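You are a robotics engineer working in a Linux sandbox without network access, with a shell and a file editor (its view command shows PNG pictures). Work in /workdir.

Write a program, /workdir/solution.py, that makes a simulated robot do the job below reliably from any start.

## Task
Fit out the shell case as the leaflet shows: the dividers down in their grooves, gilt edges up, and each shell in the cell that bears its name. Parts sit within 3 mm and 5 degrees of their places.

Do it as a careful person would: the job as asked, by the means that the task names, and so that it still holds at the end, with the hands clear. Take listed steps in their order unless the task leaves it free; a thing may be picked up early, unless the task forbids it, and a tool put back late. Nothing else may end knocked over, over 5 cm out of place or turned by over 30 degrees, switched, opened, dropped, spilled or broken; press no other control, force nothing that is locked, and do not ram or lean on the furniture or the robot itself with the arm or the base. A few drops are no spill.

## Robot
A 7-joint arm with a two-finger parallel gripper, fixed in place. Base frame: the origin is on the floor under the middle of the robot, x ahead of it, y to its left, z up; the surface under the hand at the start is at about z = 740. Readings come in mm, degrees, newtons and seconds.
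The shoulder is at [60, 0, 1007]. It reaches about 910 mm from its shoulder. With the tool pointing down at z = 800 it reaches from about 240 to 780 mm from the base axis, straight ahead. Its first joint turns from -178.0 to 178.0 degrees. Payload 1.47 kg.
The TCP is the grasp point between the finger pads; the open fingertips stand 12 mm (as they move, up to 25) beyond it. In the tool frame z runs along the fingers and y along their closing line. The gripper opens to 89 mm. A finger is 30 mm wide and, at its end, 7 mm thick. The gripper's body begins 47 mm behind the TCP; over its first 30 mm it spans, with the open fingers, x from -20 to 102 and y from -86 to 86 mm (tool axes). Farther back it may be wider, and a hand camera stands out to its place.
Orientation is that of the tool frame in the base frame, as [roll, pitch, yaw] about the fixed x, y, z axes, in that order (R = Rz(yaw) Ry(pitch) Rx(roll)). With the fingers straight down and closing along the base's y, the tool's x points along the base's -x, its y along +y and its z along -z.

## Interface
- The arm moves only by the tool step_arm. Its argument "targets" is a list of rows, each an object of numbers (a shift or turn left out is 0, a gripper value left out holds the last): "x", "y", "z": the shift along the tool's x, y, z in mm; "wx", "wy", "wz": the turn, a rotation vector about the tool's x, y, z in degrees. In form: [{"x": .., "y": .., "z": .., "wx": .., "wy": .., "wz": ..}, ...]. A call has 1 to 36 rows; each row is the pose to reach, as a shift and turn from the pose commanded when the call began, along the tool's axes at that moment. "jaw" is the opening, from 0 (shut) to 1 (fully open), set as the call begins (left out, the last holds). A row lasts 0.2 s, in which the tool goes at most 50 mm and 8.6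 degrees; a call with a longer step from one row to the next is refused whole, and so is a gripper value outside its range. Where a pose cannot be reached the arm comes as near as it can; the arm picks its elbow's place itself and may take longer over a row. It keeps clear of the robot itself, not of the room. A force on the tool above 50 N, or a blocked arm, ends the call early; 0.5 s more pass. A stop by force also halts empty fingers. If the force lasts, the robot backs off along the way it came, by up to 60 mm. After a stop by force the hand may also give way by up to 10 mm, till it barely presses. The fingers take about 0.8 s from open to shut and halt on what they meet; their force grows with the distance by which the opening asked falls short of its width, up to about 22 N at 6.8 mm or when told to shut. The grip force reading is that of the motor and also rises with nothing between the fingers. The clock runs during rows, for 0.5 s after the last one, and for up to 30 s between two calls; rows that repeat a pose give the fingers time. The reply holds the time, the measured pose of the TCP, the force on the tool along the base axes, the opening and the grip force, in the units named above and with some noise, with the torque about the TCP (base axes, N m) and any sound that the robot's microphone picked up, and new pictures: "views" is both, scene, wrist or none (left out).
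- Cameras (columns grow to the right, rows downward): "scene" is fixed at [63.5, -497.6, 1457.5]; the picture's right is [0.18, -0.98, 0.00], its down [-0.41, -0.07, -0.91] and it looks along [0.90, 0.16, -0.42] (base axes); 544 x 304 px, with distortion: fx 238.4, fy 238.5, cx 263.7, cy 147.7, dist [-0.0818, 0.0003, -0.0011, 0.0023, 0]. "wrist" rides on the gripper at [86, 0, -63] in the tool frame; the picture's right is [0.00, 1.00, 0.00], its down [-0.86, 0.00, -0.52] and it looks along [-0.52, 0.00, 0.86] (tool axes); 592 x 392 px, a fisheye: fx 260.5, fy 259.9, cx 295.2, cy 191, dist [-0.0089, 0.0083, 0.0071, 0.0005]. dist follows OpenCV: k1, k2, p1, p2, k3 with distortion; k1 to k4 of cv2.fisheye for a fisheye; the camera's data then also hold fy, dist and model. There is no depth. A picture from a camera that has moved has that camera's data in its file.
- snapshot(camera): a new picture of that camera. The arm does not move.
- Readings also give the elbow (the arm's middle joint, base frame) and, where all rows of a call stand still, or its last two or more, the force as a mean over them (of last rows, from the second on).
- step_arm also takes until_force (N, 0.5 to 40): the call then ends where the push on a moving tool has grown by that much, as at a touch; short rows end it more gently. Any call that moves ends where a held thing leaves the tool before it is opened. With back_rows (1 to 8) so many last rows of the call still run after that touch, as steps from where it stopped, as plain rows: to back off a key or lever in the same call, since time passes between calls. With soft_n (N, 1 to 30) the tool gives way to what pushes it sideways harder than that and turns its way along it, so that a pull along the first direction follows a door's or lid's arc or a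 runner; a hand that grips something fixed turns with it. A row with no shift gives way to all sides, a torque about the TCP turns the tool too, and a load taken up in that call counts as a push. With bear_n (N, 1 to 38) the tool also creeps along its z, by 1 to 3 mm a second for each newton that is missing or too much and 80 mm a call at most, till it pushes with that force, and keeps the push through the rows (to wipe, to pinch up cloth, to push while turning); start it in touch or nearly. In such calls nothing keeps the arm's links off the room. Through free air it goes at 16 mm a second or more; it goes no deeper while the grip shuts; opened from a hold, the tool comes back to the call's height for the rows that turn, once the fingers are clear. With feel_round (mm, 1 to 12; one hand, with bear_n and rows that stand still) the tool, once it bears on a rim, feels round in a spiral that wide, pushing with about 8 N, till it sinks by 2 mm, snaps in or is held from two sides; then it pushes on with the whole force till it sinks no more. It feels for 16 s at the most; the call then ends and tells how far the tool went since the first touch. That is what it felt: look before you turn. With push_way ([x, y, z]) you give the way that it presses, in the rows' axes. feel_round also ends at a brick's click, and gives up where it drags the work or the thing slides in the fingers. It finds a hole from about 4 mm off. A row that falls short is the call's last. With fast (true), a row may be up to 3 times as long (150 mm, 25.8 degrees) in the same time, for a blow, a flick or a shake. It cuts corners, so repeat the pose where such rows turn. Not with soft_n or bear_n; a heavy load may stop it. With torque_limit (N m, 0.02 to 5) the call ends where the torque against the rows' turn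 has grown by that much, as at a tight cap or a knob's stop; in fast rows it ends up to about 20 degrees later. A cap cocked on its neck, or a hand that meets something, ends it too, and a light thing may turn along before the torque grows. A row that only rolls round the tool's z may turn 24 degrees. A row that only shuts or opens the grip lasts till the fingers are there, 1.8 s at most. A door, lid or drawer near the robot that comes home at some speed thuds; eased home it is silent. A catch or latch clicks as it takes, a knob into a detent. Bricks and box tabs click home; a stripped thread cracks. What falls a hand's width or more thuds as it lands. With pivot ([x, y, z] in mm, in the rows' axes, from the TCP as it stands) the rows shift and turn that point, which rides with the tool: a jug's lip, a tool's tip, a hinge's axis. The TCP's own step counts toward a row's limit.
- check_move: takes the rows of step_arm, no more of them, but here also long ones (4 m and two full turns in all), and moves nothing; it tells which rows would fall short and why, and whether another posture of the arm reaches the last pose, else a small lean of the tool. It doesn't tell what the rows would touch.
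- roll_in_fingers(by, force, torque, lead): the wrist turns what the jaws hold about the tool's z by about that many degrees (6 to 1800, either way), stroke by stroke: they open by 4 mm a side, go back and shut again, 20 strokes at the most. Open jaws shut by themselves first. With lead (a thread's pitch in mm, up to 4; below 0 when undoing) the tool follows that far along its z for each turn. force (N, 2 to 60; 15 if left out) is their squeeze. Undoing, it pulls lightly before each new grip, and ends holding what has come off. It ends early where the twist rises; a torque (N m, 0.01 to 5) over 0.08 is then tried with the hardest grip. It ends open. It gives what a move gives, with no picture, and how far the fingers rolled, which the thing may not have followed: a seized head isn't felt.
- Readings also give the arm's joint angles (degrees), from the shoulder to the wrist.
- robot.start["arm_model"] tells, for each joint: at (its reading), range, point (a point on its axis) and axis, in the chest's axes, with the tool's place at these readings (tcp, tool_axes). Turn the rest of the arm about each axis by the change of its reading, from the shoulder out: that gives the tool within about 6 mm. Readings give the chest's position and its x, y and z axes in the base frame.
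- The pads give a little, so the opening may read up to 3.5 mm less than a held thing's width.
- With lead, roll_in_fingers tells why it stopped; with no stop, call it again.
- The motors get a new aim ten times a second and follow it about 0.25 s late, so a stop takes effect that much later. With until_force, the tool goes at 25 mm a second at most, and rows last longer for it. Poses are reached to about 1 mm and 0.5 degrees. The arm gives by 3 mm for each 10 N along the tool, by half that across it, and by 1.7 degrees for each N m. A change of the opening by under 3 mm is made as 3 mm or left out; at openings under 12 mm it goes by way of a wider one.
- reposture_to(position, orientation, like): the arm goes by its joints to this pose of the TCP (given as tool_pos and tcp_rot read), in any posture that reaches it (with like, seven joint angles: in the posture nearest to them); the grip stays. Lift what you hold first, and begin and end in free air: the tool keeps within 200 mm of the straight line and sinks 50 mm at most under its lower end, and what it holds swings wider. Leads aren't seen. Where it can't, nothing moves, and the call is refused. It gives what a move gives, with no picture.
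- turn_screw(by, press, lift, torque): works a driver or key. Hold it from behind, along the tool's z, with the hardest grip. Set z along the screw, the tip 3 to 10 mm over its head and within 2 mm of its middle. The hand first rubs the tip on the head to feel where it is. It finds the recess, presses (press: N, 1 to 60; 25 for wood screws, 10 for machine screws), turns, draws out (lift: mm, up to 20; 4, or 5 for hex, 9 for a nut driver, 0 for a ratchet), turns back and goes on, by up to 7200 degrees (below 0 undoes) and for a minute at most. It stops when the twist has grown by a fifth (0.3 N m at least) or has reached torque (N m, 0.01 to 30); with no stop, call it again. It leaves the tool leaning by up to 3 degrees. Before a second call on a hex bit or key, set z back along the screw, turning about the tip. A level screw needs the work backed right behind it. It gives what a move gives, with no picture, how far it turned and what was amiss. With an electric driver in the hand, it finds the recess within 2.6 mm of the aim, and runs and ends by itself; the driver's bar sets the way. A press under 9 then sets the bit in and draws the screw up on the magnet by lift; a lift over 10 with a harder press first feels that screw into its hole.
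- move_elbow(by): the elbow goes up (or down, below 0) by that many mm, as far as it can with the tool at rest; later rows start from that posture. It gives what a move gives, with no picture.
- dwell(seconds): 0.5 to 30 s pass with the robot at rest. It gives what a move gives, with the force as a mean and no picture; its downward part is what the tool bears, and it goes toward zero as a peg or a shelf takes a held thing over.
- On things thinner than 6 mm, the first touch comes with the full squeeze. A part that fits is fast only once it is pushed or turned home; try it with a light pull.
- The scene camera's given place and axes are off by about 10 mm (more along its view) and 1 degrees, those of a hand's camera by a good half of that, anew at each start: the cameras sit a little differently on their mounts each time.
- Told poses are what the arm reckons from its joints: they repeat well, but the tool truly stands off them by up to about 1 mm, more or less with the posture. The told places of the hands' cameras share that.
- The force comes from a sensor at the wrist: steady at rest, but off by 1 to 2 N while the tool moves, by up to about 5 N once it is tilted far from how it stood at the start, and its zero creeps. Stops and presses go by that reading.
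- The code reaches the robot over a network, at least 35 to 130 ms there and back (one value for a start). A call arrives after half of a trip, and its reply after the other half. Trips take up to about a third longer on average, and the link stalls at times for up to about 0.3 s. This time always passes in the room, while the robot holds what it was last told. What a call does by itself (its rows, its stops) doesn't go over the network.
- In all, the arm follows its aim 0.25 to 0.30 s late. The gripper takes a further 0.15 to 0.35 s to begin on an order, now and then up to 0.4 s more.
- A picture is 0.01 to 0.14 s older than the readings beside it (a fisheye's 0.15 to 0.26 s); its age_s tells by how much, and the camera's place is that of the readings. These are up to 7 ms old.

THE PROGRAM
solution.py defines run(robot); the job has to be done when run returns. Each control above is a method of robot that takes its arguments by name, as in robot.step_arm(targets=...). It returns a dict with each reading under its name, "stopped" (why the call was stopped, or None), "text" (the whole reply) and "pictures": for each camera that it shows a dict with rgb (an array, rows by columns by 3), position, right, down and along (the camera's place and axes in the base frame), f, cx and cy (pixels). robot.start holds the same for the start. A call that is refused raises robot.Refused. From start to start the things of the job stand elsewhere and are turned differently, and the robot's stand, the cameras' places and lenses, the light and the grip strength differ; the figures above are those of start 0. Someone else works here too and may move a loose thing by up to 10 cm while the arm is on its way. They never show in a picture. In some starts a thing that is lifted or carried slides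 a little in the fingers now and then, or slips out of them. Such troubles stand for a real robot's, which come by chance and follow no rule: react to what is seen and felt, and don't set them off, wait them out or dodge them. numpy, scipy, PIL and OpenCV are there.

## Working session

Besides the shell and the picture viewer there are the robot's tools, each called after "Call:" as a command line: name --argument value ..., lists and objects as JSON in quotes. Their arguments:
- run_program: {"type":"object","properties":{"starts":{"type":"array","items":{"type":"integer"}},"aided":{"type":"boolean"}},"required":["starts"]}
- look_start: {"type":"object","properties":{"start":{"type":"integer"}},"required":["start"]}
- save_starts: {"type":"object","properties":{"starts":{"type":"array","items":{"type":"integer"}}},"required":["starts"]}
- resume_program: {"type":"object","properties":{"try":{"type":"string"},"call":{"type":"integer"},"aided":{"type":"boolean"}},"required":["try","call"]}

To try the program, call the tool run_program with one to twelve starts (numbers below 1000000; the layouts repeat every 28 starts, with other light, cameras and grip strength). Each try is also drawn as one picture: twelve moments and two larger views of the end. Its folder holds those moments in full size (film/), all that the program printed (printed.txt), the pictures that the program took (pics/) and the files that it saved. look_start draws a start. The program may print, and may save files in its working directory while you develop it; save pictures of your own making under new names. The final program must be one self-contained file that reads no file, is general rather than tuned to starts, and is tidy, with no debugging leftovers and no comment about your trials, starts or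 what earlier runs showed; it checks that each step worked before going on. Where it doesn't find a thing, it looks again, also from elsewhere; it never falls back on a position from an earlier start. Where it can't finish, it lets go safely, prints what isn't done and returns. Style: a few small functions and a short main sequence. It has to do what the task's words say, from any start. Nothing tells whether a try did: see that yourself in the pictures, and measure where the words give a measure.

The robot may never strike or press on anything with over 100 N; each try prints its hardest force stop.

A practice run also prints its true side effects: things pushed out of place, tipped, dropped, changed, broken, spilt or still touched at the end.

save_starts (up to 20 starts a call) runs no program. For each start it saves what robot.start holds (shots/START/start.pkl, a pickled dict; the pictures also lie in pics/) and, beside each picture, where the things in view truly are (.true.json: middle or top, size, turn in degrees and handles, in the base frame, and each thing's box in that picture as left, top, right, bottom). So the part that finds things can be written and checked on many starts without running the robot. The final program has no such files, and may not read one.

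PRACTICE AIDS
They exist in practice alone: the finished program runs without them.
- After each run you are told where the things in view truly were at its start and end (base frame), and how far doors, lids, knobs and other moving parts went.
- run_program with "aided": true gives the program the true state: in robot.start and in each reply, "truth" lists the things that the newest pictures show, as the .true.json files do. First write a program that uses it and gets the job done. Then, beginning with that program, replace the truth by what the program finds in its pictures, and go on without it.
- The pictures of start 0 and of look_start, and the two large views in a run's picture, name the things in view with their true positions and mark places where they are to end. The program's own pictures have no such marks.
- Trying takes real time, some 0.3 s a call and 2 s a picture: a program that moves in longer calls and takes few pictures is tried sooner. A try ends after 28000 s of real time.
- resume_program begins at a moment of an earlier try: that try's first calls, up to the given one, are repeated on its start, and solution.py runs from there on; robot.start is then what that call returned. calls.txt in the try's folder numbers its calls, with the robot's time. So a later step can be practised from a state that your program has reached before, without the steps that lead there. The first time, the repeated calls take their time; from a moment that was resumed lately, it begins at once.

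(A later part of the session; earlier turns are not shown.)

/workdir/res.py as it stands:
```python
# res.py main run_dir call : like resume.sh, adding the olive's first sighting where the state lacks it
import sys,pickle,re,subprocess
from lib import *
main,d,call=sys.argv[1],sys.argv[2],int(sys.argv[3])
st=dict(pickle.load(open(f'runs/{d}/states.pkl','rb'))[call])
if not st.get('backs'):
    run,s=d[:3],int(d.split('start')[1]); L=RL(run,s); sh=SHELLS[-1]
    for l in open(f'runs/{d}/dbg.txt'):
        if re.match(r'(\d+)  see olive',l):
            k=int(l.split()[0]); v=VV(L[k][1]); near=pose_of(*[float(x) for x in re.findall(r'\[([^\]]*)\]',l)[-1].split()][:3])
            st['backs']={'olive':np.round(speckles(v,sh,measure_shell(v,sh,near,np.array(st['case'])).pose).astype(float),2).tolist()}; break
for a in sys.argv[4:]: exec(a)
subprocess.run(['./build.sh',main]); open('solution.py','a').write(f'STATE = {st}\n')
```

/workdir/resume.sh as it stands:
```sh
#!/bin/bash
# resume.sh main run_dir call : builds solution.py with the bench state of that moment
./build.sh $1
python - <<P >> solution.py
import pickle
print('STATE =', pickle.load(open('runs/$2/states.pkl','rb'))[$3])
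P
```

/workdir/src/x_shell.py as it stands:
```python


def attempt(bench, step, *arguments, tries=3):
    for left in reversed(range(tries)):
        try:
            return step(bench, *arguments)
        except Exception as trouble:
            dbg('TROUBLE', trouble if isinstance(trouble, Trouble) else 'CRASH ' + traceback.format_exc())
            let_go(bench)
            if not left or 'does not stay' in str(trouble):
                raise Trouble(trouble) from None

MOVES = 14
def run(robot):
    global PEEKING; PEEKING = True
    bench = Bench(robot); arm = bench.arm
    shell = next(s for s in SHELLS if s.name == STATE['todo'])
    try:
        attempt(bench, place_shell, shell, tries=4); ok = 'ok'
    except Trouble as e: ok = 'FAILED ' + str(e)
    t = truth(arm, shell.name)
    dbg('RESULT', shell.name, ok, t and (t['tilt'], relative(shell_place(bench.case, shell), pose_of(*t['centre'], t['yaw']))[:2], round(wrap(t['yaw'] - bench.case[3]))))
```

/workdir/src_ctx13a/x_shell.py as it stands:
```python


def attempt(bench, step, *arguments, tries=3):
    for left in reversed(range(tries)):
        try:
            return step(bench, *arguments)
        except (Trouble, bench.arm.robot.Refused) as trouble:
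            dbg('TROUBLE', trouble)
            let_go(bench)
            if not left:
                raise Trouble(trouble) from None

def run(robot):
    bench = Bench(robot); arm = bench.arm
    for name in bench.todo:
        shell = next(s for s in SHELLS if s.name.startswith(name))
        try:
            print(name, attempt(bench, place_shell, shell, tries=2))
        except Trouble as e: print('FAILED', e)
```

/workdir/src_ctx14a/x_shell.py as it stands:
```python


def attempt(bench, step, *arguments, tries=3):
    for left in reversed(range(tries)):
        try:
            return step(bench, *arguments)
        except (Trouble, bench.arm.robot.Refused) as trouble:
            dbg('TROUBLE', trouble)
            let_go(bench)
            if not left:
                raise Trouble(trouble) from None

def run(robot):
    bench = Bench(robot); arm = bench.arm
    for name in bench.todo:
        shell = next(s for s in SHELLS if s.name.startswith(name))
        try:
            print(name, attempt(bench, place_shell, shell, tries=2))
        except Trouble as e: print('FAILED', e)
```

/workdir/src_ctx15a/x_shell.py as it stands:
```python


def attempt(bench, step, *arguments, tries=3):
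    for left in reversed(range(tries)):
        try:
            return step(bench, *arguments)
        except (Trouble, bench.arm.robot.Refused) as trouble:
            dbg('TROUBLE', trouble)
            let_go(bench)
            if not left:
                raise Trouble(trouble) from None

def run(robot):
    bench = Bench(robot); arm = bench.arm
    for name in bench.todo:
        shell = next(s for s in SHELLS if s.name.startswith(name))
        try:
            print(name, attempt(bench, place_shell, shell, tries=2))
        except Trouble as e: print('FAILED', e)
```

```bash
cd /workdir && grep -v -E "spot|cover| see |TILT|rack" runs/073*/dbg.txt | cut -c1-170 | head -52;  python res.py src/x_shell.py 071_start2 360 "st['todo']='turret'"
```

```text
7 LIE whelk askew (90, [568.0, -83.0, 750.0])
16   ledge None [ 600.9 -144.9  765.    75.    63.     0. ] None
27   snatch whelk tips -5 short -0.6 gap 44 least 14 got 31.3 True [ 0.6  0.7 -1. ]
40 LIE whelk askew (90, [602.0, -151.0, 750.0])
49   ledge [-20.   76.8   0.  -90.   -0.    0. ] [ 523.6 -124.2  765.    75.    63.     0. ] [525.9 544.7 766.7 198.1  -7.    4.5]
56   took whelk pitch 0 w 29.8 open 41.4 gap 26.9 ground -0.0 [-0.2, -0.1, 1.6]
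66   peek ledge ([528.0, 546.0, 756.0], 90) 34.9
75   took whelk pitch -7 w 58.5 open 72.5 gap 56.4 ground -0.7 [1.7, -0.4, 2.2]
81   peek over ([526.0, -115.0, 784.0], 19) 55.9
92 LIE whelk upright (0, [523.0, -126.0, 753.0])
99   took whelk pitch 0 w 29.8 open 39.9 gap 27.5 ground -0.1 [0.8, 0.2, -0.9]
104   laid drop 0.0 met 25.9 [0.8, 0.8, -1.1] 27.2
104 TROUBLE the whelk does not go into its cell
118 LIE whelk upright (0, [523.0, -125.0, 753.0])
125   took whelk pitch 0 w 29.8 open 39.9 gap 27.5 ground -0.2 [0.2, 1.4, 1.6]
130   laid drop 0.0 met 21.1 [0.9, 0.5, -1.0] 27.2
130 TROUBLE the whelk does not go into its cell
142 LIE whelk upright (0, [523.0, -125.0, 753.0])
149   took whelk pitch 0 w 29.8 open 39.9 gap 27.2 ground -0.1 [0.5, 0.7, -1.4]
154   laid drop 0.0 met 20.3 [0.7, 0.4, -0.5] 27.2
154 TROUBLE the whelk does not go into its cell
166 LIE whelk upright (0, [522.0, -124.0, 753.0])
173   took whelk pitch 0 w 29.8 open 39.9 gap 27.2 ground 0.2 [0.7, 0.6, -0.9]
178   laid drop 0.0 met 20.2 [0.6, 0.7, -0.9] 27.2
178 TROUBLE the whelk does not go into its cell
185 RESULT whelk FAILED the whelk does not go into its cell (0, array([148.8, 178.3]), -1)
```

Call:
resume_program --try "071_start2" --call 360 --aided true

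```text
start 2: the program ran to its end; ended at 835 s after 149 calls; force stops 0; side effects: none; picture: runs/074_start2/film.png
truly, at the start (base frame, mm): shell case middle [625.0, 142.0, 757.0], turned -170.0 degrees; long divider middle [548.0, 547.0, 760.0], turned 18.0 degrees; long divider middle [562.0, 501.0, 760.0], turned 18.0 degrees; short divider middle [577.0, 455.0, 760.0], turned 18.0 degrees; short divider middle [592.0, 410.0, 760.0], turned 18.0 degrees; small scallop shell middle [311.0, 7.0, 747.0], turned -125.0 degrees; small whelk shell middle [485.0, -270.0, 753.0], turned 30.0 degrees; small cockle shell middle [538.0, -41.0, 750.0], turned 31.0 degrees; small cowrie shell middle [351.0, 102.0, 750.0], turned 43.0 degrees; small red starfish middle [699.0, -137.0, 747.0], turned 157.0 degrees; small moon snail shell middle [717.0, -44.0, 750.0], turned -50.0 degrees; small turret shell middle [571.0, -154.0, 749.0], turned 20.0 degrees; small urchin shell middle [377.0, -206.0, 751.0], turned -112.0 degrees; small olive shell middle [422.0, 161.0, 750.0], turned 124.0 degrees
truly, at the end (base frame, mm): shell case middle [625.0, 142.0, 757.0], turned -170.0 degrees; long divider middle [631.0, 108.0, 760.0], turned 10.0 degrees; long divider middle [619.0, 176.0, 760.0], turned 10.0 degrees; short divider middle [585.0, 135.0, 760.0], turned 100.0 degrees; short divider middle [665.0, 149.0, 760.0], turned 100.0 degrees; small scallop shell middle [311.0, 7.0, 747.0], turned -125.0 degrees; small whelk shell middle [485.0, -270.0, 753.0], turned 30.0 degrees; small cockle shell middle [538.0, -41.0, 750.0], turned 31.0 degrees; small cowrie shell middle [351.0, 102.0, 750.0], turned 43.0 degrees; small red starfish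 middle [699.0, -137.0, 747.0], turned 157.0 degrees; small moon snail shell middle [717.0, -44.0, 750.0], turned -50.0 degrees; small turret shell middle [693.0, 228.0, 755.0], turned -170.0 degrees; small urchin shell middle [377.0, -206.0, 751.0], turned -112.0 degrees; small olive shell middle [422.0, 161.0, 750.0], turned 124.0 degrees; shell case leaflet middle [909.0, 211.0, 873.0], turned -88.0 degrees; divider block middle [570.0, 478.0, 747.0], turned 18.0 degrees
```

```bash
cd /workdir && grep -v -E "spot|cover| see |TILT|rack" runs/074*/dbg.txt | cut -c1-170 | head -52
```

```text
5 LIE turret askew (90, [600.0, -67.0, 746.0])
14   ledge [  0.  -74.5   0.  -90.   -0.    0. ] [ 600.9 -144.9  765.    75.    63.     0. ] [592.7 406.1 765.6  18.1  -7.    4.5]
21   took turret pitch 0 w 17.4 open 30.4 gap 17.7 ground -0.3 [-0.2, -0.1, 0.8]
30   peek ledge ([592.0, 404.0, 752.0], 90) 25.7
37   took turret pitch -7 w 63.0 open 77.0 gap 62.1 ground -0.2 [-1.0, 0.2, 2.0]
42   peek over ([603.0, -136.0, 784.0], 163) 62.1
53 LIE turret askew (90, [606.0, -145.0, 746.0])
64   ledge [  0.  -74.5   0.  -90.   -0.    0. ] [ 623.8 -205.2  765.    70.    63.     0. ] [592.7 406.1 765.6  18.1  -7.    4.5]
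71   took turret pitch 0 w 17.4 open 30.4 gap 17.7 ground -0.0 [0.0, 0.0, 0.5]
80   peek ledge ([593.0, 406.0, 752.0], 90) 26.4
88   took turret pitch -7 w 63.0 open 77.0 gap 62.7 ground -0.2 [0.3, 0.8, 1.4]
93   peek over ([628.0, -195.0, 784.0], 20) 62.7
104 LIE turret upright (0, [626.0, -203.0, 749.0])
116   took turret pitch 0 w 17.4 open 30.4 gap 16.3 ground -0.1 [0.1, -0.2, 0.8]
127 LIE turret upright (0, [603.0, -254.0, 749.0])
134   took turret pitch 0 w 17.4 open 30.4 gap 16.8 ground -0.2 [-0.2, 0.7, 0.4]
141   laid drop 0.0 met -1.2 [-0.5, 0.0, 0.4] 16.0
149 LIE turret upright (0, [693.0, 228.0, 755.0])
149 OFF turret [-0.9  0.5] 0.3
149 RESULT turret ok (0, array([-1.7,  0.7]), 0)
```

```bash
cd /workdir && python res.py src/x_shell.py 071_start3 1241 "st['todo']='cowrie'"
```

```text
(no output)
```

Call:
resume_program --try "071_start3" --call 1241 --aided true

```text
start 3: the program ran to its end; ended at 2175 s after 71 calls; force stops 0; side effects: none; picture: runs/075_start3/film.png
truly, at the start (base frame, mm): shell case middle [388.0, 73.0, 757.0], turned 94.0 degrees; long divider middle [676.0, 465.0, 760.0], turned -6.0 degrees; long divider middle [671.0, 418.0, 760.0], turned -6.0 degrees; short divider middle [666.0, 370.0, 760.0], turned -6.0 degrees; short divider middle [661.0, 322.0, 760.0], turned -6.0 degrees; small scallop shell middle [584.0, -152.0, 747.0], turned -13.0 degrees; small whelk shell middle [731.0, -47.0, 753.0], turned -115.0 degrees; small cockle shell middle [650.0, -41.0, 750.0], turned 86.0 degrees; small cowrie shell middle [366.0, -133.0, 750.0], turned -11.0 degrees; small red starfish middle [677.0, 69.0, 747.0], turned 119.0 degrees; small moon snail shell middle [448.0, -138.0, 750.0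], turned -94.0 degrees; small turret shell middle [678.0, -151.0, 749.0], turned 151.0 degrees; small urchin shell middle [574.0, 78.0, 751.0], turned -41.0 degrees; small olive shell middle [597.0, -271.0, 750.0], turned 42.0 degrees
truly, at the end (base frame, mm): shell case middle [388.0, 68.0, 757.0], turned 94.0 degrees; long divider middle [353.0, 65.0, 760.0], turned 94.0 degrees; long divider middle [423.0, 70.0, 760.0], turned 94.0 degrees; short divider middle [385.0, 108.0, 760.0], turned 4.0 degrees; short divider middle [391.0, 27.0, 760.0], turned 4.0 degrees; small scallop shell middle [328.0, -16.0, 753.0], turned 96.0 degrees; small whelk shell middle [322.0, 64.0, 759.0], turned 96.0 degrees; small cockle shell middle [318.0, 145.0, 756.0], turned 93.0 degrees; small cowrie shell middle [396.0, -13.0, 756.0], turned 95.0 degrees; small red starfish middle [379.0, 62.0, 752.0], turned 148.0 degrees; small moon snail shell middle [387.0, 149.0, 756.0], turned 94.0 degrees; small urchin shell middle [461.0, 72.0, 757.0], turned 94.0 degrees; small olive shell middle [455.0, 154.0, 756.0], turned 94.0 degrees
```

```bash
cd /workdir && grep -v -E "spot|cover| see |TILT|rack" runs/075*/dbg.txt | cut -c1-170 | head -52; sed -n '/DROP urchin/,/RESULT urchin/p' runs/071_start6/dbg.txt | grep -v -E "spot|cover|TILT| see " | cut -c1-170 | tail -12; sed -n '/DROP urchin/,/RESULT urchin/p' runs/071_start0/dbg.txt | grep -v -E "spot|cover|TILT" | cut -c1-170 | head -12
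```

```text
7  back cowrie [0.32, 0.56, 0.95] [ 526.9 -132.3  740.   401.6]
7 LIE cowrie askew (117, [525.0, -129.0, 752.0])
16   ledge None [ 495.  -202.9  765.    65.    63.     0. ] [ 523.1 -127.8  763.3  128.8    0.     0. ]
24   took cowrie pitch 0 w 47.5 open 61.5 gap 49.3 ground 0.1 [0.2, -0.3, 1.2]
29   peek over ([498.0, -194.0, 784.0], 55) 49.3
40 LIE cowrie upright (0, [496.0, -199.0, 750.0])
47   took cowrie pitch 0 w 30.4 open 40.6 gap 31.9 ground 0.1 [0.4, 0.3, 2.0]
53   laid drop 0.0 met -0.7 [-0.2, -0.2, 0.4] 31.9
60 LIE cowrie upright (0, [394.0, -13.0, 756.0])
60 OFF cowrie [0.1 4.2] -0.3
64   draw turn 0 gap 24.4 30.4 h 11.8 [-0.6  0.9  0.2] 24.4 0
71 LIE cowrie upright (0, [396.0, -13.0, 756.0])
71 OFF cowrie [0.1 1.6] -0.0
71 RESULT cowrie ok (0, array([0.6, 1.7]), 1)
733   snatch urchin tips 1 short 16.3 gap 39 least 3 got 24.1 True [ 0.  -1.5  2.3]
745  back urchin [0.91, 1.0, 1.02] [401.3 105.  740.  184.3]
749  back urchin [0.88, 1.0, 1.02] [401.1 105.  740.  281.4]
749 LIE urchin back (180, [401.0, 105.0, 751.0])
752 TROUBLE there is no room to turn the urchin over
757  back urchin [0.92, 1.0, 1.02] [401.3 105.2 740.  100.8]
757 LIE urchin back (180, [401.0, 105.0, 751.0])
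760 TROUBLE there is no room to turn the urchin over
765  back urchin [0.85, 1.0, 1.02] [401.  105.  740.  296.3]
765 LIE urchin back (180, [401.0, 105.0, 751.0])
768 TROUBLE there is no room to turn the urchin over
769 RESULT urchin FAILED there is no room to turn the urchin over (180, array([  99.4, -126. ]), 42)
1022 DROP urchin in cell [-1. -1.] off [20.8 10.6] z 23 yaw -20 tilt 63
1022 TROUBLE dropped
1029  see urchin [0.01, 0.15, 0.97] [496.6 206.9 746.7 179.5]
1029  back urchin [0.01, 0.13, 0.88] [500.5 205.6 746.7  44.5]
1041  see urchin [0.49, 0.74, 0.98] [510.4 155.4 746.7 436.5]
1041 LIE urchin upright (63, [508.0, 148.0, 770.0])
1041 OFF urchin [-52.7  12.3] -16.9
1048 TROUBLE the fingers did not get the urchin
1054  see urchin [0.48, 0.93, 1.13] [509.8 123.1 746.7  65.2]
1054  back urchin [0.54, 0.94, 1.02] [509.8 125.8 746.7 116.3]
1060  see urchin [0.94, 0.93, 1.13] [510.  126.  746.7 510.2]
1060  back urchin [0.95, 0.91, 1.02] [509.9 125.7 746.7   7.3]
```

```bash
cd /workdir && ./build.sh src/x_main.py && wc -l solution.py src/*.py && cp -r src src_ctx16a && cat src/x_main.py src/dev.py
```

```text
  2215 solution.py
   300 src/a_core.py
   126 src/b_fit.py
   288 src/c_case.py
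   258 src/d_div.py
   277 src/d_stray.py
    72 src/dev.py
   210 src/e_shellsee.py
   248 src/f_shellmove.py
   267 src/g_fallen.py
   121 src/h_place.py
    27 src/x_collect.py
    31 src/x_drop.py
    35 src/x_dropdiv.py
    46 src/x_dropshell.py
    11 src/x_exp.py
    35 src/x_flip.py
    53 src/x_grip.py
    53 src/x_ins.py
    48 src/x_main.py
    48 src/x_nudge.py
    17 src/x_one.py
    25 src/x_prof.py
    43 src/x_push.py
    23 src/x_rec.py
    19 src/x_roll.py
    22 src/x_shell.py
    51 src/x_tumble.py
     7 src/x_up.py
  4976 total


# ---------------------------------------------------------------- the job

def attempt(bench, step, *arguments, tries=3):
    """Run a step, anew after any trouble. Gives its result; raises the last trouble."""
    for left in reversed(range(tries)):
        try:
            return step(bench, *arguments)
        except Exception as trouble:
            dbg('TROUBLE', trouble if isinstance(trouble, Trouble) else 'CRASH ' + traceback.format_exc())
            let_go(bench)
            if not left:
                raise Trouble(trouble) from None


def lay_out_shells(bench):
    """Go through the shells until a whole round finds them all in place. Gives what is amiss."""
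    survey(bench)
    source = np.mean(list(bench.shells.values()), axis=0)
    order = sorted(SHELLS, key=lambda shell: -distance(shell_place(bench.case, shell), source))
    for _ in range(6):
        dbg('ROUND')
        settled, amiss = True, []
        for shell in order:
            try:
                settled &= attempt(bench, place_shell, shell, tries=2)
            except Trouble as trouble:
                amiss.append(f"the {shell.name} is not in its place ({trouble})")
        if settled and not amiss:
            return []
        for kind, groove in GROOVES[2:] * (not settled):
            attempt(bench, pressed_home, kind, groove)
    return amiss or ["the shells that were moved last are not checked again"]


def run(robot):
    bench = Bench(robot)
    try:
        attempt(bench, get_bearings)
        for index in range(len(GROOVES)):
            attempt(bench, fit_divider, index, tries=6)
        bench.divided = True
        amiss = lay_out_shells(bench)
    except Trouble as trouble:
        amiss = [f"the case is not fitted out ({trouble})"]
    bench.arm.slide(np.r_[bench.arm.aim[:2], max(bench.arm.aim[2], CRUISE), bench.arm.aim[3:]])
    print("Not done: " + "; ".join(amiss) if amiss else "The case is fitted out.")

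# ---- development hooks
import pickle, traceback
LOG = []
np.set_printoptions(precision=1, suppress=True, linewidth=200)
DBG = open('dbg.txt', 'w')
SPY = []
def dbg(*a): print(SPY[0].n, *a, file=DBG, flush=True)
def truth(arm, name):
    return next((q for q in arm.reply.get('truth') or [] if name in q['name']), None)
PEEKING = False
def PEEK(arm, shell, what):
    if PEEKING:
        arm.follow([arm.aim] * 2, views='wrist'); t = truth(arm, shell.name); dbg('  peek', what, t and (t['centre'], t['tilt']), arm.gap)
DROP = globals().get('DROP', lambda *a: None)
DROP_SHELL = globals().get('DROP_SHELL', lambda *a: None)
MOVES = globals().get('MOVES', 30)
def TRUE_DIV(bench, kind, body):
    T = [q for _, r in LOG[-7:] for q in r.get('truth') or [] if kind + ' divider' in q['name']]
    if T:
        t = min(T, key=lambda q: np.linalg.norm(body[:3] - q['centre']) + abs(wrap(body[3] - q['yaw'], 180)))
        dbg('   true', t['centre'], t['yaw'], t['tilt'], t['foot_top_z'], 'err', to_local(pose_of(*t['centre'], t['yaw']), body[:3]), round(wrap(body[3] - t['yaw'], 180), 1))
KNOWN={'stopped','text','t','tool_pos','tcp_rot','force','ft_torque','finger_gap','grip_force','joint angles','elbow','chest position','chest axes','pictures','truth','mean force',"joints allow a turn about the tool's z of",'arm_model'}
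class Spy:
    def __init__(s, robot):
        s._r = robot; s.start = robot.start; s.Refused = robot.Refused; s.n = 0; s.out = open('calls_log.txt', 'w')
        LOG.append(('start', robot.start)); SPY[:] = [s]
    def __getattr__(s, name):
        f = getattr(s._r, name)
        def g(**kw):
            import sys
            fr = sys._getframe(1).f_locals
            r = f(**kw); s.n += 1
            st = [x.name for x in traceback.extract_stack()[:-1] if x.name not in ('follow', 'g', 'go', 'slide', '<genexpr>')]
            st = st[len(st) - st[::-1].index('run'):] if 'run' in st else st
            if 'tool_pos' in r:
                print(s.n, r['t'], '>'.join(st[-3:]), np.round(measured_pose(r), 1).tolist(), 'e', (np.round(measured_pose(r) - fr['poses'][-1], 1)[:4].tolist() if 'poses' in fr else ''), 'F', r['force'], r['ft_torque'], 'g', r['finger_gap'], r['grip_force'], 'j', [round(j) for j in r['joint angles']], {k: v for k, v in kw.items() if k not in ('targets', 'views')}, (r['stopped'] or '')[:60], [(k[:40], str(v)[:90]) for k, v in r.items() if k not in KNOWN and not k.startswith('stopped')] or '', file=s.out, flush=True)
            if 'held thing left' in (r.get('stopped') or ''): dbg('LOST', r['t'], '>'.join(st[-3:]), measured_pose(r), 'gap', r['finger_gap'])
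            for q in r.get('truth') or []:
                key = (q['name'], q['tilt'] // 6)
                if q['tilt'] > 5 and ('shell' in q['name'] or 'divider' in q['name'] or 'star' in q['name']) and 'leaflet' not in q['name'] and key not in TILTS: TILTS.add(key); dbg('TILT', q['name'], q['centre'], q['yaw'], q['tilt'])
            if BENCH: STATES[s.n] = state_of(BENCH[0])
            if r.get('pictures'): LOG.append(((s.n, st), dict(r, mount=fr['self'].mount.copy())))
            return r
        return g
BENCH, STATES, TILTS, BACKS = [], {}, set(), {}
_told = told_mount
def told_mount(reply): return np.zeros(6) if 'STATE' in globals() else _told(reply)
_init = Bench.__init__
def _bench_init(self, robot):
    _init(self, robot); BENCH[:] = [self]
    if 'STATE' in globals():
        for k, v in STATE.items():
            if k == 'shells': self.shells = {q: np.array(v[q.name]) for q in SHELLS if q.name in v}
            elif k == 'backs': self.backs = {q: np.float32(v[q.name]) for q in SHELLS if q.name in v}
            elif k == 'fallen': self.fallen = {q for q in SHELLS if q.name in v}
            elif k == 'in_hand': self.in_hand = next((q for q in SHELLS if q.name == v), None)
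            elif k == 'standing': self.standing = [(np.array(p), np.array(h)) for p, h in v]
            elif k == 'mount': setattr(self.arm, k, np.array(v))
            else: setattr(self, k, np.array(v) if isinstance(v, list) else v)
        self.arm.aim = self.arm.pose
Bench.__init__ = _bench_init
def state_of(b):
    L = lambda v: np.round(v, 3).tolist() if isinstance(v, (np.ndarray, np.floating)) else v
    d = {k: L(v) for k, v in vars(b).items() if k not in ('arm', 'shells', 'fallen', 'in_hand', 'backs', 'standing')}
    return dict(d, standing=[(L(p), L(h)) for p, h in b.standing], backs={q.name: BACKS.setdefault(id(v), np.round(v, 2).tolist()) for q, v in b.backs.items()}, fallen=[q.name for q in b.fallen], in_hand=b.in_hand and b.in_hand.name, mount=L(b.arm.mount), shells={q.name: L(v) for q, v in b.shells.items()})
_run = run
def run(robot):
    try:
        _run(Spy(robot))
    finally:
        pickle.dump(LOG, open('log.pkl', 'wb')); pickle.dump(STATES, open('states.pkl', 'wb'))
```

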